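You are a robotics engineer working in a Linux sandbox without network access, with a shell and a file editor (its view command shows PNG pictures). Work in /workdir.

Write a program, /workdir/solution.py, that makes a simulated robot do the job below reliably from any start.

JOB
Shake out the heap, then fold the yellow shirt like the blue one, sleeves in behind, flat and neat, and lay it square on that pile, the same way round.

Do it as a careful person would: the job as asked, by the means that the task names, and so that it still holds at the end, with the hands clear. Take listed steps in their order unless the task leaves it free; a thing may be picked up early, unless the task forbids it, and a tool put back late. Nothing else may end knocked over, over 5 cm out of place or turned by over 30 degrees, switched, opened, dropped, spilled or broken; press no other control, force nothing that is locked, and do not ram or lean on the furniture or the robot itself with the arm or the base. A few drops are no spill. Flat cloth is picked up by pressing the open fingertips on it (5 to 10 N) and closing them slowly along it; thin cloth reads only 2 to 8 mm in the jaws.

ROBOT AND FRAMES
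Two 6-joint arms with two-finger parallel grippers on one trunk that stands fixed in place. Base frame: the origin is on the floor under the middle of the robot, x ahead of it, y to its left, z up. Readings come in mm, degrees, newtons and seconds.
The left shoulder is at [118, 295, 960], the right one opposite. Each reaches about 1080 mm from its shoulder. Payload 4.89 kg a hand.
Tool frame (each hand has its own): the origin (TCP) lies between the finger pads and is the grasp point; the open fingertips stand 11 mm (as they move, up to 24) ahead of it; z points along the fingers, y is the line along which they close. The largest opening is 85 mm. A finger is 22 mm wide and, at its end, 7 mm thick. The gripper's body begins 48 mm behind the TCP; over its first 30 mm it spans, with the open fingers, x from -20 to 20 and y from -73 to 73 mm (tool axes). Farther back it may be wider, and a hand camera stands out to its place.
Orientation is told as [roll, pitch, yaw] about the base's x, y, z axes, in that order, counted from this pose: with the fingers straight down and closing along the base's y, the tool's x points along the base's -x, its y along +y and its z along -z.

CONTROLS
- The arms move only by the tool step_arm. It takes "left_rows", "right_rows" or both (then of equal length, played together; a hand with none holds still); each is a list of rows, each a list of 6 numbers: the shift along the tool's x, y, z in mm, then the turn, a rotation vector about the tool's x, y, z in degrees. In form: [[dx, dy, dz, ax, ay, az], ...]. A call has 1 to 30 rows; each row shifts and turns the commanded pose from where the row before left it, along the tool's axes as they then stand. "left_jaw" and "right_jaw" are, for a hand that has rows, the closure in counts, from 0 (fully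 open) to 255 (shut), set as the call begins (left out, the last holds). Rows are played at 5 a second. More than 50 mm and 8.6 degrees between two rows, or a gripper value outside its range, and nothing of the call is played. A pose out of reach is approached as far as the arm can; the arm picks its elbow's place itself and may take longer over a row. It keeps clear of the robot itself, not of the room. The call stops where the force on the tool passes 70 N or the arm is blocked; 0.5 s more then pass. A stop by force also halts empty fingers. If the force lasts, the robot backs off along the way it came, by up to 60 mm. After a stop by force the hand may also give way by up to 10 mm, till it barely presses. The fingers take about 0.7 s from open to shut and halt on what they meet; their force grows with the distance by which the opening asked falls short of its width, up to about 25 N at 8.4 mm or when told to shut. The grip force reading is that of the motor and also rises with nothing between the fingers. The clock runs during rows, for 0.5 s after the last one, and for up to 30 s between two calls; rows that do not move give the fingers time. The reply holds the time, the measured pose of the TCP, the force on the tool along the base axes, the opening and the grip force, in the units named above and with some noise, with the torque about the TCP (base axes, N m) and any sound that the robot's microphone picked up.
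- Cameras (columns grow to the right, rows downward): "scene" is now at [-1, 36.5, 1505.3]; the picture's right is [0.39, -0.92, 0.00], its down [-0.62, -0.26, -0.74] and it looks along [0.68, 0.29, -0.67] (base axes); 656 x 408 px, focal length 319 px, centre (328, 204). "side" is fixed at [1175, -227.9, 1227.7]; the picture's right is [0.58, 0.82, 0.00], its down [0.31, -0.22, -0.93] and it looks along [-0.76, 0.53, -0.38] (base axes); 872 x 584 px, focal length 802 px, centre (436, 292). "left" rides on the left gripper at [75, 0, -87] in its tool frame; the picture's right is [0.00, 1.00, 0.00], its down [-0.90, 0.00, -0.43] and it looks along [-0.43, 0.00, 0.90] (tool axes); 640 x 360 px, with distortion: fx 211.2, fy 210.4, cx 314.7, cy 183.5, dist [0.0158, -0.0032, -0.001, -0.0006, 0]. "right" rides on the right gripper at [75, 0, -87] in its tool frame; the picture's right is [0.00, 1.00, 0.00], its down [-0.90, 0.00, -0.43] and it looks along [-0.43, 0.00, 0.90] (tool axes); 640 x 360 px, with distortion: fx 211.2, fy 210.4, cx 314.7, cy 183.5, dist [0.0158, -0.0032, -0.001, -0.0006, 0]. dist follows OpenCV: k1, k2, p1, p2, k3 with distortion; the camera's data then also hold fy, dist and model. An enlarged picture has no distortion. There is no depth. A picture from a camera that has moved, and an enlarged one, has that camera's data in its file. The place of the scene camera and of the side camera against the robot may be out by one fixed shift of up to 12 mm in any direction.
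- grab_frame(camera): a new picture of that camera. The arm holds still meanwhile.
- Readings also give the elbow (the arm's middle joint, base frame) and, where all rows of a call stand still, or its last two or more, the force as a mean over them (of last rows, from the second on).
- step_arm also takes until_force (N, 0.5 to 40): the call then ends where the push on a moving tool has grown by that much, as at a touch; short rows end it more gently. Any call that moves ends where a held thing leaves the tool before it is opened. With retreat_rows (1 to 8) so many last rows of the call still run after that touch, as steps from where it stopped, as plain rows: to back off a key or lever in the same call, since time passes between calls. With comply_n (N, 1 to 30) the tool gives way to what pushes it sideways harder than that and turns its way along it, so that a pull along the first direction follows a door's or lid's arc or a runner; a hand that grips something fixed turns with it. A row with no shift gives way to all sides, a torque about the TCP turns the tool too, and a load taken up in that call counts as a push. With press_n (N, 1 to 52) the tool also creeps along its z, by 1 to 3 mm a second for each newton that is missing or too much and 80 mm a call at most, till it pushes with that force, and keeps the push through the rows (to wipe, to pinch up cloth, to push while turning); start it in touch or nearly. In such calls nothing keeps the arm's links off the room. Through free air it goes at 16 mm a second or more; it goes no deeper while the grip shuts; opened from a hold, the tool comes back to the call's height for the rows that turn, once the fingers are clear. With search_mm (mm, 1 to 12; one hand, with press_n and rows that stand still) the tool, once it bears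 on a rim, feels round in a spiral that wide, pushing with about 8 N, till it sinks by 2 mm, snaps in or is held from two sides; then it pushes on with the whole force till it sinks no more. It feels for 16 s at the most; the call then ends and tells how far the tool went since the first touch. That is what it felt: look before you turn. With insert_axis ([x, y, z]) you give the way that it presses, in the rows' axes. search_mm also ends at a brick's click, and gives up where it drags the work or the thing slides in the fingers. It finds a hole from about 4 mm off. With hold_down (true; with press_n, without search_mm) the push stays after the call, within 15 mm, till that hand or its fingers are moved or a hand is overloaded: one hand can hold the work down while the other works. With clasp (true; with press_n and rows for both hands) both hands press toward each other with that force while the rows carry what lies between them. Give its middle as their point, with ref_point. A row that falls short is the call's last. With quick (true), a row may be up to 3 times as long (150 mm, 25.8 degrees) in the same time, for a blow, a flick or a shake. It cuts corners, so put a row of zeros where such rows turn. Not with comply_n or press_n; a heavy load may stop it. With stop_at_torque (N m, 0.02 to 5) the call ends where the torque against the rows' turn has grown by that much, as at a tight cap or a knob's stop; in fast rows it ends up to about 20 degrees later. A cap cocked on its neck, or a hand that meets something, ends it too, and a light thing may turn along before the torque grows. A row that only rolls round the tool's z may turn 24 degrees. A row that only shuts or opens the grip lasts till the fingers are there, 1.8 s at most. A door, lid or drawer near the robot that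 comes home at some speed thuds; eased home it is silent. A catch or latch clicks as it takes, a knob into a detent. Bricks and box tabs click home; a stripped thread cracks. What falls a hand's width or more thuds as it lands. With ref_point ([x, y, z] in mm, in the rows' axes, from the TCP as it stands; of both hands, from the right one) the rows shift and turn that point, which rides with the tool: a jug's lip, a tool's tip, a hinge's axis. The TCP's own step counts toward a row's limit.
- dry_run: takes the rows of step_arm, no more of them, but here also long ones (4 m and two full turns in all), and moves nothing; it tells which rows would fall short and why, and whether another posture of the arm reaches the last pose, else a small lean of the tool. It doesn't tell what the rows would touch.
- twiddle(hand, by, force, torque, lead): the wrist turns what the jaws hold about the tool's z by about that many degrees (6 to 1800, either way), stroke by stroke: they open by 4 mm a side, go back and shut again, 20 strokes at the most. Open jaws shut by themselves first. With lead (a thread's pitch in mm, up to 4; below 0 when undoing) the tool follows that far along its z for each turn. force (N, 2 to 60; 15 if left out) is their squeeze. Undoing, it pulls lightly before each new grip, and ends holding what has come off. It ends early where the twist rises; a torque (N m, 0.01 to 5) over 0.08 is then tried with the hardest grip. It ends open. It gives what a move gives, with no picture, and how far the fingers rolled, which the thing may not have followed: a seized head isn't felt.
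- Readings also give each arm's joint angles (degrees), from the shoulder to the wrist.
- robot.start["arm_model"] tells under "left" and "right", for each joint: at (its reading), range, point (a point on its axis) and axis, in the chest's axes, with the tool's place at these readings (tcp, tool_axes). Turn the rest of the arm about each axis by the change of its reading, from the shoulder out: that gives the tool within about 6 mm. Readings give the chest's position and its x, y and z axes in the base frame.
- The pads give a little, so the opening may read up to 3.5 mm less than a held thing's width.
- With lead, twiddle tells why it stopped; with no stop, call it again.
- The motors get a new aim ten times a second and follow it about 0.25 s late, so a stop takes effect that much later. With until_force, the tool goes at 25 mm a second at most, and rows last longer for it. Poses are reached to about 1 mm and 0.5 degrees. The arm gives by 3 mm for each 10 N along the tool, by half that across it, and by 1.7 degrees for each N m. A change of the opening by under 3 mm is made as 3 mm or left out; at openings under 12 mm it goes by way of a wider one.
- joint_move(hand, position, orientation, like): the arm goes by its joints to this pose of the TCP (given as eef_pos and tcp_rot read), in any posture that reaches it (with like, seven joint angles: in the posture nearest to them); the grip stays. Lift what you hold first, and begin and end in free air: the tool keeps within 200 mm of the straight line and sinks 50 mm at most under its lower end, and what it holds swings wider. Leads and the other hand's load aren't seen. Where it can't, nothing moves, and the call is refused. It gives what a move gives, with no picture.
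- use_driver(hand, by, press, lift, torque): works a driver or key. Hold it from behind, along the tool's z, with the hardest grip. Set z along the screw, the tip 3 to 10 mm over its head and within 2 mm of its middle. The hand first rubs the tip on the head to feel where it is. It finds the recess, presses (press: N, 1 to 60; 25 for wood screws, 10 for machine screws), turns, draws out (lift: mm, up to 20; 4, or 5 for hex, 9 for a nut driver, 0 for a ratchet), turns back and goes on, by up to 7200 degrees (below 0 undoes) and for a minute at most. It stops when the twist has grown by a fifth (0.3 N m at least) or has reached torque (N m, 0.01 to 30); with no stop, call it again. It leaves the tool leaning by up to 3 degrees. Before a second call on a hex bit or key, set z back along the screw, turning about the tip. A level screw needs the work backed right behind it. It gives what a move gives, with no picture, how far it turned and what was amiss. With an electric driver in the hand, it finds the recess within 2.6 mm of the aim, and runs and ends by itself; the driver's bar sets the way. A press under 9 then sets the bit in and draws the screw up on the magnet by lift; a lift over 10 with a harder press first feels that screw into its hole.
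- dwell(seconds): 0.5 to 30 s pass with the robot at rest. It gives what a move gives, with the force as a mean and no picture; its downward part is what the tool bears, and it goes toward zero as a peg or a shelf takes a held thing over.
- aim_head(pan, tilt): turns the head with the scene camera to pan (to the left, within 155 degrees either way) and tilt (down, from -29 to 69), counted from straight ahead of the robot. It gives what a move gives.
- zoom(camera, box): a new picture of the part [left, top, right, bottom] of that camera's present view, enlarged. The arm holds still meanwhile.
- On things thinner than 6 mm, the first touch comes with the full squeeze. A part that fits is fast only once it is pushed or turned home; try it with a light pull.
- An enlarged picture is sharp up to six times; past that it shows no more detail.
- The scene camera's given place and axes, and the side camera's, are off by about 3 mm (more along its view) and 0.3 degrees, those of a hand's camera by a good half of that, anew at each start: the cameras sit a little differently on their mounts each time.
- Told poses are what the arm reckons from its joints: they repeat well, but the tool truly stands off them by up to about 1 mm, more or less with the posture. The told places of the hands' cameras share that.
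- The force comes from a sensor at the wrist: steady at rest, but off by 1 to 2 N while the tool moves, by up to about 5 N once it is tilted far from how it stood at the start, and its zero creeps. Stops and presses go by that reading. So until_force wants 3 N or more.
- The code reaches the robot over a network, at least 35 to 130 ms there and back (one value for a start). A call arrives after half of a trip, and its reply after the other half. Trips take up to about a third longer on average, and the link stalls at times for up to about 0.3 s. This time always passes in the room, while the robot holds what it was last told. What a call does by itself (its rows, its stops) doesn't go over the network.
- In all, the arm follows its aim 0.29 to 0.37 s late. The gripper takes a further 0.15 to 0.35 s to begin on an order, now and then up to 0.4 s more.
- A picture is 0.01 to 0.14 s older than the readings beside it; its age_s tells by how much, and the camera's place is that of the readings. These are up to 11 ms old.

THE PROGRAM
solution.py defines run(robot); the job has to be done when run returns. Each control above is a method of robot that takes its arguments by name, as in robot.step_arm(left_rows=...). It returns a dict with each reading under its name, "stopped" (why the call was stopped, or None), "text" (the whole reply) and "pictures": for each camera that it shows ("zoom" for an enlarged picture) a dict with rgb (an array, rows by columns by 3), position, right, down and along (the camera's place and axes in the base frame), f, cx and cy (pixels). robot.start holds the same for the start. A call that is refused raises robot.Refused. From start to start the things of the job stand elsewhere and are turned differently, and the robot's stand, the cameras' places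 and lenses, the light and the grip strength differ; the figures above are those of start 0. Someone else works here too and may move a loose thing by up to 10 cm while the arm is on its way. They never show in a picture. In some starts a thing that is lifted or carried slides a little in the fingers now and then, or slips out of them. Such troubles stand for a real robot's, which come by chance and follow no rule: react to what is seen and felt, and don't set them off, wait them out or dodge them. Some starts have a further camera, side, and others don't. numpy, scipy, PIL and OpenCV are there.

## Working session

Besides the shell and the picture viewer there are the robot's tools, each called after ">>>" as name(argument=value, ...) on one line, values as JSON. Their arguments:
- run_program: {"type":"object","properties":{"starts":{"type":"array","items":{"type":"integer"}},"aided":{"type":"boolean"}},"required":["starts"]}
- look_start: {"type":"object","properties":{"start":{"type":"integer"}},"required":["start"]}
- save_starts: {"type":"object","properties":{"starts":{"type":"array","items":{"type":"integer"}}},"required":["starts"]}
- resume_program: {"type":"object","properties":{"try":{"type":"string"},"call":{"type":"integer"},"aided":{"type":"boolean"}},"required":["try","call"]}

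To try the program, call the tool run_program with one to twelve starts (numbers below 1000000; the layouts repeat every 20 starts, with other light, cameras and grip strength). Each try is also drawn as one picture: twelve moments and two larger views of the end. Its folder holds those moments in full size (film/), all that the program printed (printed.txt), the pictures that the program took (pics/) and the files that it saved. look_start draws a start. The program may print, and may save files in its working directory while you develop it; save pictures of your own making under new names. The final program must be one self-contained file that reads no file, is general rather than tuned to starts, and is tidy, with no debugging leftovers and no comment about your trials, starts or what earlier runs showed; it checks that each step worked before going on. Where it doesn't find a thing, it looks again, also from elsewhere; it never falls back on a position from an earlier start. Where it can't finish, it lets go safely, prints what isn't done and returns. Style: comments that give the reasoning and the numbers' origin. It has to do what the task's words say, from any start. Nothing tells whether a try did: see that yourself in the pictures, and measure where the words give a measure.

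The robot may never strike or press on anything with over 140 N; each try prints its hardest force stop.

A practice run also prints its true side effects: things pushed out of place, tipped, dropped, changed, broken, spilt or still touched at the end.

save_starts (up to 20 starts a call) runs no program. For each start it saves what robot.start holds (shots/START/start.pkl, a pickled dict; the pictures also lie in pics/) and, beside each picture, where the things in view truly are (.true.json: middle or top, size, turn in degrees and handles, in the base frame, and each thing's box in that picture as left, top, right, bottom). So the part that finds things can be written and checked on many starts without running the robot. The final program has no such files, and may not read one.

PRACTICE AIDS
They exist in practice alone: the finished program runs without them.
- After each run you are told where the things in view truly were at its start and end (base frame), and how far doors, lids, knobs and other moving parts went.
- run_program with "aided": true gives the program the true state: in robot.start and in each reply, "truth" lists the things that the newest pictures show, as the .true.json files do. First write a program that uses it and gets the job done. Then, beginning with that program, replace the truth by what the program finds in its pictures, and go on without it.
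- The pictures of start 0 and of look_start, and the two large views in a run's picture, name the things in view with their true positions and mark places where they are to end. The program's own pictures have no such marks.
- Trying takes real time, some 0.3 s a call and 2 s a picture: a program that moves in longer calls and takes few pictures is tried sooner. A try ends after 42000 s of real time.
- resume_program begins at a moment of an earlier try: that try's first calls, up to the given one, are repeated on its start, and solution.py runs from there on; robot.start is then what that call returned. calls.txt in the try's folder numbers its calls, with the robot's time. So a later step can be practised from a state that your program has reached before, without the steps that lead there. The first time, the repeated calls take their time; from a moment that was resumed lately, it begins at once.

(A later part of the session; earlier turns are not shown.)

```bash
cd /workdir && cat src/a_core.py src/b_see.py
```

```text
import itertools

import cv2
import numpy as np
from scipy import ndimage
from scipy.spatial.distance import cdist
from scipy.spatial.transform import Rotation

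HANDS = ("left", "right")
SIDE = {"left": 1, "right": -1}
OTHER = {"left": "right", "right": "left"}
UP = np.array([0.0, 0.0, 1.0])
FINGERS_DOWN = np.diag([-1.0, 1.0, -1.0])
TIPS = 24.0  # the shut fingertips stand this far ahead of the TCP
WIDE = 85.0  # the largest opening


class Setback(Exception):
    """A step did not work out; the text says which."""


# ---------------------------------------------------------------- geometry

def vec(*numbers):
    return np.array(numbers, float)


def norm(v):
    return float(np.linalg.norm(v))


def level(heading):
    """The horizontal unit vector with this heading (degrees from ahead to the left)."""
    angle = np.radians(heading)
    return np.stack([np.cos(angle), np.sin(angle), 0 * angle], axis=-1)


def heading_of(v):
    return np.degrees(np.arctan2(v[..., 1], v[..., 0]))


def nearest(angle, to, period=360):
    """The angle, give or take whole periods, that lies nearest to another."""
    return to + (angle - to + period / 2) % period - period / 2


def at_height(point, z):
    return vec(point[0], point[1], z)


def pose(point, heading=0.0, lean=0.0, tilt=0.0):
    """A hand's pose as six numbers, which can be added and blended. The point is that of
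    the shut fingertips. The jaws close across `heading`, with the camera behind. From
    straight down, the tips are swung forward by `lean`, which leaves both at one height,
    and to the left by `tilt`."""
    return vec(*point, heading, lean, tilt)


def swing_back(opening):
    """The tips open on an arc, which draws them back by 13 mm when wide open."""
    return 13 * (opening / WIDE) ** 2.7


def half_turned(poses):
    """The same poses of the fingers, with the camera on the other side."""
    return poses * (1, 1, 1, 1, -1, -1) + (0, 0, 0, 180, 0, 0)


def axes_of(poses):
    angles = poses[..., [3, 5, 4]] * (1, 1, -1)
    return Rotation.from_euler("ZXY", angles, degrees=True).as_matrix() @ FINGERS_DOWN


def ahead(start, distance):
    """The pose that far on along the fingers."""
    return start + pose(distance * axes_of(start)[:, 2])


class Frame:
    """A place and a heading. On the shirt: the hem's middle, and the way to the collar."""

    def __init__(self, origin, heading):
        self.origin, self.heading = origin, float(heading)

    def at(self, along, right=0.0, up=0.0):
        return (self.origin + along * level(self.heading) + right * level(self.heading - 90)
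                + up * UP)

    def local(self, points):
        return [(points - self.origin) @ level(self.heading - angle) for angle in (0, 90)]

    def moved(self, along, right=0.0, turn=0.0):
        return Frame(self.at(along, right), self.heading + turn)


def shoulder(hand):
    """Where the arm's first two axes cross, after arm_model."""
    return vec(60, 420 * SIDE[hand], 960)


class Postures:
    """An arm's elbow-up postures for a list of poses. The lengths are those of arm_model."""

    # Balls that cover the arm: two knuckles, the camera and the gripper's body (tool axes,
    # from the fingertips), then two on the wrist, four on the forearm, four on the upper arm.
    ON_HAND = np.array([(0, 45, -86), (0, -45, -86), (72, 0, -124), (0, 0, -149), (0, 0, -209)])
    RADII = np.array([26, 26, 30, 42, 42] + [58] * 6 + [70] * 3 + [90])

    def __init__(self, hand, poses):
        points, axes, base = poses[:, :3], axes_of(poses), shoulder(hand)
        flange = points - (242 + TIPS) * axes[..., 2]
        radius = np.maximum(np.hypot(*(flange - base).T[:2]), 135)
        heading = heading_of(flange - base) + SIDE[hand] * np.degrees(np.arcsin(134 / radius))
        out, across = level(heading), level(heading + 90)
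        link = np.cross(axes[..., 2], across)
        freedom = np.linalg.norm(link, axis=1)
        link /= np.maximum(freedom, 1e-6)[:, None]
        wrist = flange - 100 * link
        forward, above = np.sum((wrist - base) * out, axis=1), wrist[:, 2] - base[2]
        self.stretch = np.hypot(forward, above)
        cosine = (425 ** 2 + self.stretch ** 2 - 392 ** 2) / (2 * 425 * self.stretch)
        rise = (np.arctan2(above, forward) + np.arccos(np.clip(cosine, -1, 1)))[:, None]
        elbow = base + 425 * (np.cos(rise) * out + np.sin(rise) * UP)
        forearm_end = wrist + 127 * SIDE[hand] * across
        self.balls = np.stack([points + axes @ ball for ball in self.ON_HAND] + [flange, wrist]
                              + [forearm_end + share * (elbow - forearm_end)
                                 for share in (0, .2, .45, .7)]
                              + [base - 138 * SIDE[hand] * across + share * (elbow - base)
                                 for share in (.25, .5, .75, 1)], axis=1)
        roll = np.degrees(np.arccos(np.clip(-np.sum(link * axes[..., 0], axis=1), -1, 1)))
        # Short of the straight arm (817 mm), of the arm's own base, the wrist's singular posture
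        # and the end of its roll (172 degrees).
        self.reachable = (self.stretch < 809) & (forward > 164) & (freedom > .3) & (roll < 169)
        self.easy = (self.stretch < 796) & (forward > 172) & (freedom > .45) & (roll < 160)

    @classmethod
    def gaps(cls, first, second):
        """The clearance between each of one arm's postures and each of the other's."""
        apart = cdist(first.reshape(-1, 3), second.reshape(-1, 3))
        apart = apart.reshape(len(first), -1, len(second), len(cls.RADII))
        return ((apart - cls.RADII).min(3) - cls.RADII[:, None]).min(1)


# ---------------------------------------------------------------- moving

class Rig:
    """The robot, moved by poses in the base frame, clear of the table and the pile."""

    def __init__(self, robot):
        self.robot = robot
        self.reading = robot.start
        self.aim = {hand: self.measured(hand) for hand in HANDS}
        self.table = -np.inf  # the table's height, once it has been felt
        self.edge = 480.0  # the x of its near edge; until it is felt, where the hands wait
        self.pile = None
        self.overview = None
        self.jaws = dict.fromkeys(HANDS, WIDE)  # the openings last asked for

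    def measured(self, hand):
        swing = Rotation.from_euler("xyz", self.reading[hand + "_tcp_rot"], degrees=True)
        heading, tilt, pitch = swing.as_euler("ZXY", degrees=True)
        tcp = vec(*self.reading[hand + "_eef_pos"])
        heading = nearest(heading, heading_of(tcp - shoulder(hand)))
        return ahead(pose(tcp, heading, -pitch, tilt), TIPS)

    def opening(self, hand):
        return self.reading[hand + "_gripper_width"]

    def holds(self, *hands):
        """Shut on nothing the jaws read 0; one layer of cloth is about a millimetre."""
        return all(self.jaws[hand] == 0 and 0.6 < self.opening(hand) < 38 for hand in hands)

    def headroom(self, balls):
        """For each posture, how far the arm behind the fingers is from the table, the pile
        and the beam that the arms stand on (with 20 mm to spare, x < 145 and z < 817)."""
        blocks = [(self.edge - balls[..., 0], self.table), (balls[..., 0] - 145, 817)]
        if self.pile:
            blocks.append((self.pile.distance(balls), self.pile.middle[2]))
        room = np.min([np.hypot(np.maximum(beside, 0), np.maximum(balls[..., 2] - top, 0))
                       for beside, top in blocks], axis=0)
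        return (room - Postures.RADII).min(1)

    def settle(self, wishes, touching=False):
        """The poses that lean least from the wished ones while both arms reach and stay
        clear, and the sum of the squared leans. Hands that are touching get no further
        tilt, as that would lift one fingertip."""
        changes = np.array([pose((0, 0, 0), 0, lean, tilt) for lean in range(-72, 73, 6)
                            for tilt in ([0] if touching else range(-45, 46, 15))
                            if abs(lean) <= 48 or not touching])
        costs = changes[:, 4] ** 2 + 2 * changes[:, 5] ** 2
        choices = []
        for hand, wish in wishes.items():
            arm = Postures(hand, wish + changes)
            good = np.flatnonzero(arm.easy & (self.headroom(arm.balls) > 6))
            good = good[np.argsort(costs[good], kind="stable")[:36]]
            if not len(good):
                return None, np.inf
            choices.append((good, arm.balls[good]))
        total = costs[choices[0][0]]
        if len(choices) == 2:
            total = total[:, None] + costs[choices[1][0]]
            total[Postures.gaps(choices[0][1], choices[1][1]) < 12] = np.inf
        best = np.unravel_index(np.argmin(total), total.shape)
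        return {hand: wishes[hand] + changes[good[index]]
                for hand, (good, _), index in zip(wishes, choices, best)}, total[best]

    def plan(self, ways, touching=(), empty=False):
        """Settle each stop of the hands' ways; `touching` numbers the stops on the cloth.
        Hands that are still empty may do it all turned half round. None if nothing fits."""
        best, least = None, np.inf
        for turns in itertools.product({False, empty}, repeat=len(ways)):
            turned = {}
            for (hand, way), turn in zip(ways.items(), turns):
                turned[hand] = way = half_turned(np.array(way)) if turn else np.array(way)
                about = heading_of(way[0, :3] - shoulder(hand)) if empty else self.aim[hand][3]
                way[:, 3] += nearest(way[0, 3], about) - way[0, 3]
            # A wrist that has far to roll costs time: 90 degrees count as 13 of lean.
            cost = sum(2 * abs(way[0, 3] - self.aim[hand][3]) for hand, way in turned.items())
            stops = []
            for index, wishes in enumerate(zip(*turned.values())):
                stop, price = self.settle(dict(zip(ways, wishes)), index in touching)
                stops.append(stop)
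                cost += price * (1 if index in touching else .2)
                if cost >= least:
                    break
            else:
                best, least = {hand: [stop[hand] for stop in stops] for hand in ways}, cost
        return best

    def tracks(self, ways, speed, smooth=1, wait=0, rest=0):
        """One pose a row for each hand, in step through the stops at up to `speed` mm/s.
        `smooth` averages the progress over so many rows: over one period of its swing,
        that leaves hanging cloth at rest. `wait` and `rest` rows stand still at the
        beginning and at the end."""
        legs = max(len(way) for way in ways.values())
        ways = {hand: np.array([self.aim[hand], *way] + [way[-1]] * (legs - len(way)))
                for hand, way in ways.items()}
        steps = np.diff(np.array(list(ways.values())), axis=1)
        turning = np.abs(steps[..., 3:]).sum(2)
        # The TCP's step counts, which a turn about the tips adds to: 0.42 mm a degree.
        rows = np.maximum(np.linalg.norm(steps[..., :3], axis=2) * 5 / speed,
                          turning / (22 if speed > 230 else 8.4)).max(0)
        marks = np.concatenate([[0], np.cumsum(np.maximum(rows, 1e-3))])
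        count = int(np.ceil(marks[-1]))
        pace = np.convolve(np.full(count, marks[-1] / count), np.full(smooth, 1 / smooth))
        progress = np.cumsum(np.pad(pace, (wait, rest)))
        return {hand: np.stack([np.interp(progress, marks, column) for column in way.T], axis=1)
                for hand, way in ways.items()}

    def clear(self, tracks):
        """Whether the arms can follow the tracks without meeting anything."""
        count = len(next(iter(tracks.values())))
        arms = {hand: Postures(hand, tracks.get(hand, np.tile(self.aim[hand], (count, 1))))
                for hand in HANDS}
        return (Postures.gaps(arms["left"].balls, arms["right"].balls).diagonal().min() > -4
                and all(arms[hand].reachable.all() and self.headroom(arms[hand].balls).min() > 0
                        for hand in tracks))

    def play(self, tracks, jaws=None, pressing=False, **options):
        """Play the tracks; `jaws` gives openings in mm. Tells whether the hands got to the end."""
        for first in range(0, len(next(iter(tracks.values()))), 30):
            order = dict(options)
            for hand, track in tracks.items():
                poses = np.array([self.aim[hand], *track[first:first + 30]])
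                axes = axes_of(poses)
                back = axes[:-1].transpose(0, 2, 1)
                shifts = back @ np.diff(poses[:, :3] - TIPS * axes[..., 2], axis=0)[..., None]
                turns = Rotation.from_matrix(back @ axes[1:]).as_rotvec(degrees=True)
                order[hand + "_rows"] = np.hstack([shifts[..., 0], turns]).tolist()
                if jaws and hand in jaws:
                    self.jaws[hand] = jaws[hand]
                    order[hand + "_jaw"] = int(round(255 * (1 - jaws[hand] / WIDE)))
            self.reading = self.robot.step_arm(**order)
            arrived = not self.reading["stopped"]
            for hand in tracks:
                self.aim[hand] = tracks[hand][first:first + 30][-1]
                # Rows count from the commanded pose. That is the aim unless the call was cut
                # short; under a push it lies deeper than the hand by what the arm gives.
                now = self.measured(hand)
                now[3] = nearest(now[3], self.aim[hand][3])
                miss, twist = norm((now - self.aim[hand])[:3]), norm((now - self.aim[hand])[3:])
                if "press_n" in options and not self.reading["stopped"]:
                    self.aim[hand] = ahead(now, .35 * options["press_n"])
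                elif self.reading["stopped"] or twist > 2 or miss > (12 if pressing else 2.5):
                    self.aim[hand] = now
                arrived = arrived and miss < 20 and twist < 8
            if not arrived:
                return False
        return True

    def repaired(self, ways):
        """The ways, if need be with settled stops put in between till they are clear."""
        for _ in range(3):
            if not ways or self.clear(self.tracks(ways, 240)):
                return ways
            ways = self.plan({hand: [stop for last, coming in zip([self.aim[hand], *way], way)
                                     for stop in ((last + coming) / 2, coming)]
                              for hand, way in ways.items()})
        return None

    def move(self, ways, speed=230, jaws=None, smooth=1, wait=0, rest=0, **options):
        """Move the hands through their stops. Tells whether they got to the end."""
        ways = self.repaired(ways)
        if not ways:
            raise Setback("the arms found no clear way")
        if speed > 230:
            options["quick"] = True
        return self.play(self.tracks(ways, speed, smooth, wait, rest), jaws, **options)

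    def in_turns(self, ways):
        """The ways for both hands at once if that is clear, else for one after the other."""
< truncated lines 312-342 >
...ass View:
    """A picture with its camera."""

    def __init__(self, picture):
        self.data = picture
        self.rgb = np.ascontiguousarray(picture["rgb"])
        self.eye = vec(*picture["position"])

    def pixels(self, points):
        data, rays = self.data, points - self.eye
        depth = np.maximum(rays @ vec(*data["along"]), 1e-3)
        x, y = rays @ vec(*data["right"]) / depth, rays @ vec(*data["down"]) / depth
        if data.get("dist") is not None:
            k1, k2, p1, p2, k3 = data["dist"]
            x, y = np.clip(x, -2, 2), np.clip(y, -2, 2)  # the model holds in the picture only
            r2 = x * x + y * y
            gain = 1 + r2 * (k1 + r2 * (k2 + r2 * k3))
            x, y = (x * gain + 2 * p1 * x * y + p2 * (r2 + 2 * x * x),
                    y * gain + 2 * p2 * x * y + p1 * (r2 + 2 * y * y))
        return np.stack([data["f"] * x + data["cx"],
                         data.get("fy", data["f"]) * y + data["cy"]], axis=-1)

    def colours(self, grid):
        """The picture as it falls on a grid of points: RGB from 0 to 1, black outside it."""
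        where = np.clip(self.pixels(grid), -9, 9999).astype(np.float32)
        smooth = cv2.GaussianBlur(self.rgb.astype(np.float32) / 255, (0, 0), 0.7)
        return cv2.remap(smooth, where[..., 0], where[..., 1], cv2.INTER_LINEAR)


def coloured(rgb, hues, saturation):
    hue, strength, value = cv2.split(cv2.cvtColor(rgb, cv2.COLOR_RGB2HSV))
    return ((hue - hues[0]) % 360 < hues[1] - hues[0]) & (strength > saturation) & (value > 0.07)


def yellow(rgb):
    """The shirt's hue is 36 to 46 degrees, up to 60 where overexposed; wood lies under 33."""
    return coloured(rgb, (33, 62), 0.47)


def blue(rgb):
    return coloured(rgb, (195, 250), 0.22)


def red(rgb):
    return coloured(rgb, (-15, 20), 0.5)


def disc(diameter):
    size = int(diameter) | 1
    return cv2.getStructuringElement(cv2.MORPH_ELLIPSE, (size, size))


def opened(mask, diameter):
    return cv2.morphologyEx(mask.astype(np.uint8), cv2.MORPH_OPEN, disc(diameter)) > 0


def largest(mask):
    """The largest patch of a mask with its holes filled."""
    labels, count = ndimage.label(mask)
    if not count:
        return mask
    return ndimage.binary_fill_holes(labels == 1 + np.argmax(np.bincount(labels.ravel())[1:]))


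def plane(origin, down, right, rows, columns):
    """A grid of points: origin + row * down + column * right."""
    return origin + rows[:, None, None] * down + columns[None, :, None] * right


def hanging_ends(view, top):
    """The lower ends of the cloth that hangs from `top`, as seen on the upright plane
    through it: for each the middle of its last 30 mm, and its width."""
    step, band = 3.0, 10
    grid = plane(top, -UP, level(heading_of(top - view.eye) - 90),
                 np.arange(0, 840, step), np.arange(-240, 240, step))
    labels, _ = ndimage.label(opened(yellow(view.colours(grid)), 3))
    mask = (labels > 0) & (np.bincount(labels.ravel())[labels] * step ** 2 > 1500)
    bottom = np.where(mask.any(0), len(mask) - 1 - np.argmax(mask[::-1], axis=0), -1)
    bottom[[0, -1]] = -1
    unused, ends = bottom.copy(), []
    while unused.max() > 30 and len(ends) < 4:
        first = last = int(np.argmax(unused))
        row = bottom[first]
        while row - band <= bottom[first - 1] <= row:
            first -= 1
        while row - band <= bottom[last + 1] <= row:
            last += 1
        unused[max(first - 3, 0):last + 4] = -1
        if max(bottom[first - 1], bottom[last + 1]) < row and last - first >= 3:
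            window = np.s_[row - band:row + 1, first:last + 1]
            ends.append((grid[window][mask[window]].mean(0), (last - first + 1) * step))
    return ends


def crossing(first_view, first_point, second_view, second_point):
    """Where the second view's ray passes closest to the first's, and how far apart they are."""
    one, two = first_point - first_view.eye, second_point - second_view.eye
    s, t = np.linalg.lstsq(np.c_[one, -two], second_view.eye - first_view.eye, rcond=None)[0]
    point = second_view.eye + t * two
    return point, norm(first_view.eye + s * one - point)


def lowest_end(head_view, hand_view, top):
    """The lowest hanging end that both cameras agree on, and its width for the hand."""
    found = []
    for (seen, _), (felt, width) in itertools.product(hanging_ends(head_view, top),
                                                      hanging_ends(hand_view, top)):
        point, gap = crossing(head_view, seen, hand_view, felt)
        if gap < 35 and norm((point - top)[:2]) < 170:
            scale = norm(point - hand_view.eye) / norm(felt - hand_view.eye)
            found.append((point[2] + gap, point, width * scale))
    return min(found, key=lambda end: end[0])[1:] if found else (None, None)


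def floor_plan(middle, reach, step, heading=0.0):
    """A level square grid round `middle`; rows run along `heading`, columns to its left."""
    steps = np.arange(-reach, reach + step / 2, step)
    return plane(middle, level(heading), level(heading + 90), steps, steps)


def workspace(z, step=5.0):
    """A grid over all that the arms can reach ahead of the robot."""
    return plane(vec(0, 0, z), level(0), level(90),
                 np.arange(250, 1100, step), np.arange(-450, 800, step))


def height_of_laundry(first_view, second_view):
    """The height at which the yellow and blue patches of two views fall on each other."""
    def overlap(z):
        one, two = (view.colours(workspace(z, 10)) for view in (first_view, second_view))
        return sum(np.sum(colour(one) & colour(two)) / (1 + np.sum(colour(two)))
                   for colour in (yellow, blue))
    best = max(range(500, 950, 10), key=overlap)
    return best if overlap(best) > 0.5 else None


def bare_top(view, z, known):
    """The grid and mask of the bare table top: all that is tinted like the surroundings of
    the point `known`. Shade changes the log tint by under 0.05; the floor's is 0.35 off."""
    grid = workspace(z)
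    rgb = view.colours(grid)
    tint = np.log(rgb[..., 1:] + .01) - np.log(rgb[..., :1] + .01)
    seen = (rgb.sum(2) > .2) & ~yellow(rgb) & ~blue(rgb)
    sample = seen & (np.linalg.norm(grid - at_height(known, z), axis=2) < 170)
    if not sample.any():
        return grid, sample
    alike = np.linalg.norm(tint - np.median(tint[sample], axis=0), axis=2) < .17
    return grid, largest(opened(alike & seen, 3)) & alike


class Pile:
    """The pile's top: its middle, the heading to its collar, its length and its width."""

    def __init__(self, middle, heading, length, width):
        self.middle, self.heading, self.length, self.width = middle, heading, length, width

    @classmethod
    def seen_in(cls, view, near):
        """The pile in a view from above, or None if no whole oblong of blue is there.
        Its top is domed, with the outline 20 mm lower."""
        grid = floor_plan(near - 20 * UP, 260, 2)
        points = grid[largest(opened(blue(view.colours(grid)), 9))]
        if len(points) < 3000:
            return None
        (x, y), sides, angle = cv2.minAreaRect(points[:, :2].astype(np.float32))
        if len(points) * 4 < .88 * sides[0] * sides[1]:
            return None
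        ways = [cls(vec(x, y, near[2]), nearest(angle + 90 * quarter, 0),
                    sides[quarter % 2], sides[1 - quarter % 2]) for quarter in range(4)]
        return max(ways, key=lambda pile: pile.seams(view))

    def seams(self, view):
        """How much fine line work shows where the collar would be."""
        grid = plane(self.middle, level(self.heading), level(self.heading + 90),
                     np.arange(.12 * self.length, .43 * self.length),
                     np.arange(-.3 * self.width, .3 * self.width))
        light = np.log(view.colours(grid).sum(2) + .03)
        return np.std(cv2.GaussianBlur(light, (0, 0), 2) - cv2.GaussianBlur(light, (0, 0), 6))

    def distance(self, points):
        """The level distance to it; the shirts below may stand out by 12 mm."""
        offsets = points - self.middle
        return np.hypot(*(np.maximum(abs(offsets @ level(self.heading + angle)) - size / 2 - 12, 0)
                          for angle, size in ((0, self.length), (90, self.width))))


class Cloth:
    """The yellow shirt as it lies round `near`, seen from above."""

    STEP = 2.0

    # Half of a crew neck and its shoulder in mm: along the shirt, and out from its middle.
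    NECKLINE = np.array([(0, -10), (0, 10), (4, 30), (11, 40), (19, 50), (12, 62), (6, 75),
                         (0, 88), (-6, 100)])

    def __init__(self, view, near):
        self.grid = floor_plan(near, 440, self.STEP)
        self.rgb = view.colours(self.grid)
        self.mask = largest(opened(yellow(self.rgb), 3))
        self.points = self.grid[self.mask]
        self.area = len(self.points) * self.STEP ** 2
        if self.area < 5000:
            raise Setback("the shirt was not in sight")

    def depth(self, mask):
        return self.STEP * cv2.distanceTransform(mask.astype(np.uint8), cv2.DIST_L2, 5)

    def trunk(self):
        """The points of what is over 100 mm wide, which leaves out the sleeves. The 24 mm
        more put back the corners."""
        return self.grid[self.mask & (self.depth(self.depth(self.mask) < 50) < 74)]

    def end_corners(self, heading):
        """The left and right corners of the trunk's end that points toward `heading`."""
        points = self.trunk()
        if not len(points):
            raise Setback("the shirt's body was not in sight")
        along = points @ level(heading)
        points = points[along > along.max() - 90]
        return [points[np.argsort(points @ level(heading + angle))[-3:]].mean(0)
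                for angle in (45, -45)]

    @staticmethod
    def limits(keys, values, stations):
        picks = [values[abs(keys - station) < 3] for station in stations]
        if not all(len(pick) for pick in picks):
            raise Setback("the shirt does not lie as it was put down")
        return np.array([(pick.min(), pick.max()) for pick in picks]).T

    def sides(self, frame, stations):
        """How far to the right the left edge and the right edge lie, at these places along."""
        return self.limits(*frame.local(self.points), stations)

    def ends(self, frame, stations):
        """How far along the cloth begins and ends, at these places to the right."""
        return self.limits(*frame.local(self.points)[::-1], stations)

    def take_in_print(self):
        """Where the print runs over a fold it leaves a bay in the yellow, which this fills.
        Returns the print's points."""
        corners = cv2.convexHull(cv2.findNonZero(self.mask.astype(np.uint8)))
        hull = cv2.fillConvexPoly(np.zeros(self.mask.shape, np.uint8), corners, 1) > 0
        motif = largest(~opened(~opened(hull & ~yellow(self.rgb), 3), 5))
        self.mask |= motif
        self.points = self.grid[self.mask]
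        return self.grid[motif]

    def neck(self, hem, width):
        """The frame in which NECKLINE best fits the outline of the right shoulder, and the
        mean misfit from the collar's tip on. A body is about 1.33 times as long as its hem is wide."""
        off_outline = np.minimum(self.depth(self.mask) + self.depth(~self.mask) - self.STEP, 14)
        shifts = np.array(list(itertools.product(np.arange(-26, 27, 2.), repeat=2)))
        motif = self.grid[largest(opened(self.mask & red(self.rgb), 3))]
        if len(motif) > 100:  # the print is centred, so it shows which way the body runs
            hem = Frame(hem.origin, heading_of(motif.mean(0) - hem.origin))
        origins = hem.at(1.33 * width + shifts[:, :1], shifts[:, 1:])
        fits = []
        for turn in range(-16, 17, 4):
            line = Frame(vec(0, 0, 0), hem.heading + turn).at(*self.NECKLINE.T[..., None])
            cells = (origins[:, None] + line - self.grid[0, 0])[..., :2] / self.STEP
            misfit = ndimage.map_coordinates(off_outline, cells.T, order=1, cval=14)
            cost = misfit.mean(0) + np.sum((shifts / (25, 16)) ** 2, axis=1) + (turn / 14) ** 2
            best = np.argmin(cost)
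            fits.append((cost[best], Frame(origins[best], hem.heading + turn),
                         misfit[4:, best].mean()))
        return min(fits, key=lambda fit: fit[0])[1:]


def fault_on_pile(view, pile):
    """What is amiss with the shirt on the pile by the task's measures; None if nothing is."""
    frame = Frame(pile.middle + 12 * UP, pile.heading)
    cloth = Cloth(view, frame.origin)
    motif, stations = cloth.take_in_print(), range(-54, 55, 9)
    edges = np.median([cloth.ends(frame, stations), cloth.sides(frame, stations)], axis=2)
    utmost = np.array([(places.min(), places.max()) for places in frame.local(cloth.points)])
    off = edges - np.outer((pile.length, pile.width), (-.5, .5))
    uncovered = opened(blue(cloth.rgb) & ~cloth.mask, 15) & (pile.distance(cloth.grid) < 100)
    log("final", edges, utmost, pile.length, pile.width, uncovered.sum(), len(motif), frame.local(motif.mean(0)))
    if abs(off).max() > 25 or abs(np.diff(off)).max() > 25 or uncovered.any():
        return "the shirt does not match the pile's edges"
    # The collar's own tips stand 7 mm farther out than a stray part may.
    if (abs(utmost - edges) > ((15, 22), (15, 15))).any():
        return "a part of the shirt sticks out"
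    # The print lies in the middle, below the collar.
    if len(motif) < 200 or norm(motif.mean(0) - frame.at(-.28 * pile.length)) > 35:
        return "the shirt does not lie the same way round as the pile"
    return None


def squared(frame, stations, rights):
    """The frame moved sideways and turned onto the line through most of these places."""
    first, second = np.triu_indices(len(stations), 3)
    slope = np.median((rights[second] - rights[first]) / (stations[second] - stations[first]))
    return frame.moved(0, np.median(rights - slope * stations), -np.degrees(np.arctan(slope)))


def hanging_sheet(view, left, right):
    """The cloth that hangs between two points, seen on their upright plane in steps of
    3 mm: its outline's mask, and the mask of its yellow."""
    grid = plane((left + right) / 2, -UP, level(heading_of(right - left)),
                 np.arange(0, 600, 3.), np.arange(-210, 210, 3.))
    cloth = yellow(view.colours(grid))
    return largest(opened(cloth, 3)), cloth


def hem_hangs_free(view, left_cuff, right_cuff):
    """Held by its cuffs, the shirt drapes over its armpits. A free body ends in a level
    hem about a third of the span wide, and nearly as far down."""
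    mask, _ = hanging_sheet(view, left_cuff, right_cuff)
    depth = 3 * (len(mask) - np.argmax(mask[::-1], axis=0) - np.median(np.argmax(mask, axis=0)))
    depth, span = depth * mask.any(0), norm(left_cuff - right_cuff)
    return depth.max() > .27 * span and .32 < 3 * np.sum(depth > depth.max() - 45) / span < .45
```

```bash
cd /workdir && sed -n 308,339p src/a_core.py; cat src/c_job.py
```

```text
        return self.play(self.tracks(ways, speed, smooth, wait, rest), jaws, **options)

    def in_turns(self, ways):
        """The ways for both hands at once if that is clear, else for one after the other."""
        for first in (None, *ways):
            order = {hand: way if not first else way + [way[-1]] if hand == first else
                     [way[0]] + way for hand, way in ways.items()}
            if self.clear(self.tracks(order, 240)):
                return order
        return self.repaired(ways)

    def grip(self, jaws, rows=5, **options):
        """Set the openings. Five rows cover the gripper's delay and its stroke."""
        sway = np.outer(np.arange(rows)[::-1] % 2, pose((.3, 0, 0)))
        self.play({hand: self.aim[hand] + sway for hand in jaws}, jaws, **options)

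    def picture(self, camera):
        return View(self.robot.grab_frame(camera=camera)["pictures"][camera])

    def turn_head(self, pan, tilt):
        self.robot.aim_head(pan=float(pan), tilt=float(tilt))
        self.overview = self.picture("scene")

    def close_up(self, points):
        """An enlarged picture from the head that takes in all these points."""
        pixels = self.overview.pixels(np.array(points))
        size = vec(*self.overview.rgb.shape[1::-1])
        low, high = np.clip(pixels.min(0), 0, size - 40), np.clip(pixels.max(0), 40, size)
        box = [int(number) for number in (*low, *high)]
        return View(self.robot.zoom(camera="scene", box=box)["pictures"]["zoom"])


# ---------------------------------------------------------------- the job

HANG = vec(700, 80, 1590)  # as high as both arms reach, in full view of the head
# Heading and lean of a hand that holds the cloth up there, and of one that takes its end.
HOLD = {"left": (-25, 75), "right": (40, 85)}
TAKE = {"left": (-22, 72), "right": (55, 72)}


def both(value):
    return {hand: value for hand in HANDS}


def by_hand(stops):
    """From a list of stops, each with a pose for every hand, to a way for every hand."""
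    return {hand: [stop[hand] for stop in stops] for hand in stops[0]}


def raised(start, height):
    return start + pose(height * UP)


class Job:
    def __init__(self, robot):
        self.rig = Rig(robot)
        self.from_head = None  # the pile as the head saw it
        self.hem = None  # the frame of the shirt as it lies
        self.width = self.length = None  # of its body
        self.half = None  # from its middle to the lines of the side folds

    # ---- looking round

    def aside(self, hand):
        """Out of the cameras' way, but over the table in case cloth clings to the hand."""
        return pose((max(self.rig.edge + 20, 470), {"left": 720, "right": -230}[hand], 1080),
                    {"left": 0, "right": 30}[hand])

    def go(self, goals, jaws=None):
        """Send the hands to these poses by way of free air; a hand with none steps aside.
        If the straight way leads too near an arm's own base, they go round farther out."""
        rig = self.rig
        for out, up in ((0, 110), (570, 170), (640, 280)):
            ways = {}
            for hand in HANDS:
                ends = rig.aim[hand], goals.get(hand, self.aside(hand))
                ways[hand] = [end + pose((max(out - end[0], 0), 0, max(rig.table + up - end[2], 0)))
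                              for end in ends] + [ends[1]]
            ways = rig.in_turns(ways)
            if ways:
                break
        if not rig.move(ways, 620, jaws):
            raise Setback("a hand was stopped on its way")

    def look_down(self, hand, target, heading, height=540):
        """A picture from above, with `target` 16 degrees over the picture's middle, clear
        of the fingers. Where the arm can't get right above, it looks from nearer by."""
        for back in range(0, 700, 30):
            eye = pose(target + height * UP - back * level(heading), heading,
                       np.degrees(np.arctan2(back, height)) + 16 - 25.5)
            stand = eye + pose(axes_of(eye) @ vec(-75, 0, 87 + TIPS))
            if Postures(hand, stand[None]).easy[0]:
                self.go({hand: stand}, {hand: WIDE})
                return self.rig.picture(hand)
        raise Setback("a thing lies out of the arms' reach")

    def feel_height(self, hand, point):
        """Lower the shut fingertips from `point` till they touch."""
        rig = self.rig
        start = rig.settle({hand: pose(point, heading_of(point - shoulder(hand)))}, True)[0]
        if not start:
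            raise Setback("a thing lies out of the arms' reach")
        self.go(start, {hand: 0})
        rig.play(rig.tracks({hand: [raised(start[hand], -140)]}, 25), until_force=3)
        if not rig.reading["stopped"]:
            raise Setback("nothing was felt under the hand")
        touch = rig.measured(hand)
        return touch[2] - 11 * abs(np.sin(np.radians(touch[4])))

    def feel_edge(self, seen):
        """The x of the table's near edge, felt with the side of the shut fingertips."""
        rig = self.rig
        start = pose((seen - 36, 120, rig.table - 12))
        self.go({"left": raised(start, 35)}, {"left": 0})
        rig.move({"left": [start]}, 25, until_force=4)
        rig.move({"left": [rig.aim["left"] + pose((50, 0, 0))]}, 12, until_force=3)
        touch = rig.measured("left")
        if not rig.reading["stopped"] or touch[2] > rig.table - 6:
            raise Setback("the table's edge was not felt")
        rig.move({"left": [touch + pose((-15, 0, 30))]})
        log("edge", seen, touch[0] + 11)
        return touch[0] + 11

    def overview(self, colour, z):
        """The middle of the largest patch of a colour, as the head sees it at height z.
        The robot's own blue caps are off the table."""
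        self.go({})
        for pan in (18, -15, 45):
            if pan != 18:
                self.rig.turn_head(pan, 38)
            grid = workspace(z)
            mask = opened(colour(self.rig.picture("scene").colours(grid)), 5)
            labels, _ = ndimage.label(mask)
            rim = np.concatenate([labels[0], labels[-1], labels[:, 0], labels[:, -1]])
            points = grid[largest(mask & ~np.isin(labels, rim) if colour is blue else mask)]
            if pan != 18:
                self.rig.turn_head(18, 38)
            if len(points) > 300:
                return points.mean(0)
        raise Setback(f"the {colour.__name__} shirt was not found")

    def survey(self):
        """Find the table's height and near edge, and the pile."""
        rig = self.rig
        self.go({})
        rig.turn_head(18, 38)
        for y in (260, 0, 520):
            self.go({"left": pose((570, y, 1170), 0, 0)})
            view = rig.picture("left")
            height = height_of_laundry(rig.overview, view)
            if height:
                break
        else:
            raise Setback("the shirts were not found")
        heap, pile = self.overview(yellow, height), self.overview(blue, height)
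        grid, bare = bare_top(view, height - 40, heap)
        spots = grid[ndimage.binary_erosion(bare, disc(29)) & (grid[..., 1] > 100)]
        if not len(spots):
            raise Setback("no bare place was found on the table")
        spot = spots[np.argmin(np.linalg.norm(spots - vec(550, 600, height), axis=1))]
        rig.table = self.feel_height("left", at_height(spot, height + 10))
        grid, bare = bare_top(view, rig.table, heap)
        self.rig.edge = self.feel_edge(np.median(grid[np.argmax(bare, axis=0), 0, 0][bare.any(0)]))
        self.find_pile(pile)
        pile, rig.pile = rig.pile.middle, None
        top = self.feel_height("right", pile + 35 * UP)
        if top < rig.table + 12:
            raise Setback("the pile was not felt where it was seen")
        self.find_pile(at_height(pile, top))

    def find_pile(self, near):
        for heading, height in ((20, 340), (50, 480), (-10, 480)):
            pile = Pile.seen_in(self.look_down("right", near, heading, height), near)
            if pile:
                self.rig.pile = pile
                self.from_head = self.glance_at_pile() or pile
                return
            near = self.overview(blue, near[2])
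        raise Setback("the pile could not be made out")

    def glance_at_pile(self):
        middle = self.rig.pile.middle
        view = self.rig.close_up([middle + vec(x, y, 0) for x in (-240, 240) for y in (-240, 240)])
        return Pile.seen_in(view, middle)

    def follow_pile(self):
        """Somebody may move the pile. The head's place is known to 12 mm only, so the head
        just tells the change. A pile that seems to have shrunk is partly hidden."""
        pile, before, now = self.rig.pile, self.from_head, self.glance_at_pile()
        log("glance", now and [now.middle - before.middle, now.heading - before.heading, now.length + now.width - before.length - before.width])
        if now and abs(now.length + now.width - before.length - before.width) < 14:
            shift, turn = now.middle - before.middle, nearest(now.heading - before.heading, 0, 90)
            if norm(shift) > 9 or abs(turn) > 5:
                self.rig.pile = Pile(pile.middle + shift, pile.heading + turn, pile.length, pile.width)
                self.from_head = now

    # ---- from the heap to both cuffs
    # Whatever it hangs from, a long-sleeved shirt's lowest point is a cuff or a corner of
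    # the hem; from either of those, the lowest is a cuff.

    @staticmethod
    def lookout(hand, z):
        return ahead(pose(at_height(HANG, z), *TAKE[hand]), -140)

    @staticmethod
    def holding(hand, point):
        return ahead(pose(point, *HOLD[hand]), TIPS)

    def lift_heap(self, attempt):
        """Take the heap well inside its outline, each time elsewhere, and hang it up.
        Returns the hand that has it."""
        rig = self.rig
        near = self.overview(yellow, rig.table + 25)
        hand = "left" if near[1] > -20 else "right"
        cloth = Cloth(self.look_down(hand, near, -20 * SIDE[hand], 380), near)
        beside = rig.pile.distance(cloth.grid) > 0
        depth, ground = cloth.depth(cloth.mask & beside), rig.table
        if depth.max() < 35 < cloth.depth(cloth.mask & ~beside).max():
            depth, ground = cloth.depth(cloth.mask & ~beside), rig.pile.middle[2]
        inside = cloth.grid[depth >= min(depth.max() * .8, 35)]
        wanted = inside.mean(0) + min(attempt, 1) * 50 * level(100 * attempt)
        spot = inside[np.argmin(np.linalg.norm(inside - wanted, axis=1))]
        for hand in V("pickers", ("right", "left")):
            grasp = rig.settle({hand: pose(at_height(spot, ground + 22),
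                                           heading_of(spot - shoulder(hand)))}, True)[0]
            way = grasp and rig.plan({hand: [raised(ahead(grasp[hand], -60), 20), grasp[hand]]})
            if way:
                break
        else:
            raise Setback("the shirt lies out of reach")
        self.go({hand: way[hand][0]}, {hand: 42})
        rig.move(way, 120)
        if attempt and ground == rig.table:  # by now it may lie too flat for a plain grasp
            self.pinch([{hand: raised(grasp[hand], -22)}], 42, 4)
        else:
            rig.grip({hand: 0})
        if not rig.holds(hand):
            raise Setback("the fingers did not get the heap")
        free = OTHER[hand]
        stand = self.lookout(free, 1200)
        lifted = rig.plan({hand: [pose(at_height(.8 * spot + .2 * HANG, rig.table + 330),
                                       rig.aim[hand][3], 30)]})[hand]
        rig.move({hand: lifted + [self.holding(hand, HANG)],
                  free: [.7 * rig.aim[free] + .3 * stand, stand]}, 500, {free: WIDE}, smooth=5)
        return hand

    def take_lowest(self, holder):
        """The free hand takes the lowest end. Returns the hands' distance."""
        rig, hand = self.rig, OTHER[holder]
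        for attempt in range(5):
            head = rig.close_up([HANG + vec(0, y, z) for y in (-170, 170) for z in (-150, -850)])
            ends = hanging_ends(head, HANG)
            if not ends or not rig.holds(holder):
                return None
            end, width = lowest_end(head, rig.picture(hand), HANG)
            if end is None or end[2] > ends[0][0][2] + 110:
                rig.move({hand: [self.lookout(hand, max(ends[0][0][2], rig.table + 150))]}, 500)
                continue
            end[2] = max(end[2] + 10, rig.table + 135)
            if width > 58:  # two ends side by side: take one of them
                end += 38 * level(TAKE[hand][0] + 90 + 180 * attempt)
            grasp = ahead(pose(end, *TAKE[hand]), TIPS + 4)
            rig.move(rig.plan({hand: [ahead(grasp, -80), grasp]}))
            rig.grip({hand: 0}, 6)
            if rig.holds(*HANDS):
                return norm((rig.aim[hand] - rig.aim[holder])[:3])
            rig.move({hand: [ahead(rig.aim[hand], -75), self.lookout(hand, end[2])]},
                     jaws={hand: WIDE}, rest=3)
        return None

    def hand_over(self, holder, distance):
        """Let the cloth down onto the other hand, which then hangs it up."""
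        rig, hand = self.rig, OTHER[holder]
        gap, side = min(.8 * distance, 300), SIDE[holder]
        top = self.holding(hand, vec(700, 200, 1330))
        low = pose(top[:3] + gap * vec(0, .9 * side, -.3), -50 * side, 45)
        rising, sinking = (rig.aim[hand] + top) / 2, (rig.aim[holder] + low) / 2
        sinking[:3] = rising[:3] + gap * vec(0, .75 * side, .6)
        rig.move(rig.plan({hand: [rising, top], holder: [sinking, low]}), 450)
        rig.grip({holder: WIDE}, 3)
        away, stand = ahead(rig.aim[holder], -90), self.lookout(holder, rig.table + 160)
        rig.move({hand: [raised(top, 40), self.holding(hand, at_height(HANG, 1400)),
                         self.holding(hand, HANG)],
                  holder: [away, .6 * away + .4 * stand, stand]}, 520, smooth=7)

    def take_cuffs(self, attempt):
        """Returns the span from cuff to cuff. No other two points lie over 640 mm apart."""
        holder = self.lift_heap(attempt)
        for _ in range(4):
            span = self.take_lowest(holder)
            if not span:
                break
            if span > 640:
                return span
            self.hand_over(holder, span)
            holder = OTHER[holder]
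        raise Setback("the cuffs were not caught")

    # ---- shaking out

    @staticmethod
    def cuff_stop(middle, span, slope=0, lean=45):
        """The hands `span` apart, the left one higher by `slope` degrees."""
        half = span / 2 * vec(0, *level(slope)[:2])
        return {"left": pose(middle + half, -35, lean), "right": pose(middle - half, 50, lean)}

    def matched(self, stops):
        """The hands' ways through the stops, with each camera on the side where it is now."""
        return {hand: np.array(way) if abs(nearest(way[0][3] - self.rig.aim[hand][3], 0)) < 90
                else half_turned(np.array(way)) for hand, way in by_hand(stops).items()}

    def carry(self, stops, speed, down=False, **options):
        """Move what the hands hold through the stops, and make sure they still have it.
        Where it is put `down`, the last stop keeps its tilt if it can."""
        ways = self.matched(stops)
        ways = down and self.rig.plan(ways, [len(stops) - 1]) or self.rig.plan(ways)
        arrived = self.rig.move(ways, speed, **options)
        if not self.rig.holds(*stops[0]):
            raise Setback("the shirt slipped out of the fingers")
        if not arrived:
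            raise Setback("a hand was stopped on its way")

    def snap(self, middle, span, sways):
        """Let the shirt sag and snap it taut, once for each sway along x."""
        rig, stops = self.rig, []
        for sway in sways:
            stops += [self.cuff_stop(middle + vec(share * sway, 0, z), span - slack)
                      for share, z, slack in ((0, 0, 110), (-.8, -50, 220), (-.8, -50, 220),
                                              (0, 25, 0), (.8, 25, 0))]
        stops += [self.cuff_stop(middle, span)] * 2
        rig.play({hand: np.array(way) for hand, way in by_hand(stops).items()}, quick=True)
        if not rig.holds(*HANDS):
            raise Setback("the shirt slipped out of the fingers")

    def shake_out(self, span):
        """Spread the sleeves and shake till the body hangs free. It may have come to
        ride on the line of the sleeves; then tipping that line the other way throws it off."""
        rig, middle = self.rig, vec(690, 200, 1230)
        upright = 90 * np.sign(rig.aim["left"][2] - rig.aim["right"][2])
        start, end, stops = dict(rig.aim), self.cuff_stop(middle, span), []
        for share in (.25, .5, .75):
            centre = (1 - share) * (start["left"] + start["right"])[:3] / 2 + share * middle
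            stops.append(self.cuff_stop(centre, .96 * span, (1 - share) * upright))
            for hand in HANDS:
                stops[-1][hand][3:] = ((1 - share) * start[hand] + share * end[hand])[3:]
        self.carry(stops + [end], 400)
        for attempt in range(5):
            if attempt and attempt % 2 == V("tip_parity", 0):
                self.carry([self.cuff_stop(middle - vec(0, 120, 0) * share, .97 * span,
                                           -.8 * share * upright, 45 + 30 * share)
                            for share in (.33, .67, 1, .67, .33, 0)], 450, smooth=2)
                upright = -upright
            self.snap(middle, span, (70, -70, 70, 70) if attempt else (40, -40))
            view = rig.close_up([middle + vec(0, y, z) for y in (-300, 300) for z in (20, -420)])
            if hem_hangs_free(view, rig.aim["left"][:3], rig.aim["right"][:3]):
                return
        raise Setback("the body stayed wound round the sleeves")

    def lay_by_cuffs(self, span):
        """Touch the hem down and draw the body out from it, away from the robot."""
        rig = self.rig
        spot = vec(max(self.rig.edge + 30, 520), max(rig.pile.middle[1] + 410, 280), rig.table)
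        self.carry([self.cuff_stop(spot + vec(x, 0, z), span - slack, lean=lean)
                    for x, z, slack, lean in ((10, 440, 20, 45), (10, 340, 20, 45),
                                              (290, 130, 30, 30), (380, 80, 190, 0))],
                   330, smooth=3)
        self.flick_off(HANDS)
        self.hem = Frame(spot + vec(100, 0, 0), 0)

    def flick_off(self, hands):
        """Open, flick off what may cling to a finger, and rise straight."""
        rig = self.rig
        rig.grip(dict.fromkeys(hands, WIDE), 3)
        rig.play({hand: np.array([rig.aim[hand] + pose((0, SIDE[hand] * y, z)) for y, z in
                                  ((-25, 45), (35, 10), (-25, 60), (35, 25), (0, 110))])
                  for hand in hands}, quick=True)

    def put_down(self):
        """After a setback: the higher of the hands that still have the shirt lets it down
        on the free part of the table, and both step aside."""
        rig = self.rig
        holders = sorted(filter(rig.holds, HANDS), key=lambda hand: -rig.aim[hand][2])
        if holders and rig.pile:
            hand, free = holders[0], OTHER[holders[0]]
            rig.grip({free: WIDE}, 3)
            spot = self.beside_pile(max(rig.edge + 200, 650), 130, 220, 300)
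            over = pose(spot + 480 * UP, heading_of(spot - shoulder(hand)), 30)
            away = ahead(rig.aim[free], -60) + pose((0, 60 * SIDE[free], 30))
            rig.move(rig.plan({free: [away], hand: [raised(rig.aim[hand], 15)]}))
            self.go({hand: rig.settle({hand: over})[0][hand]})
            rig.move(rig.plan({hand: [pose(spot + 70 * UP, over[3])]}), 300)
            self.flick_off([hand])
        self.go({})
```

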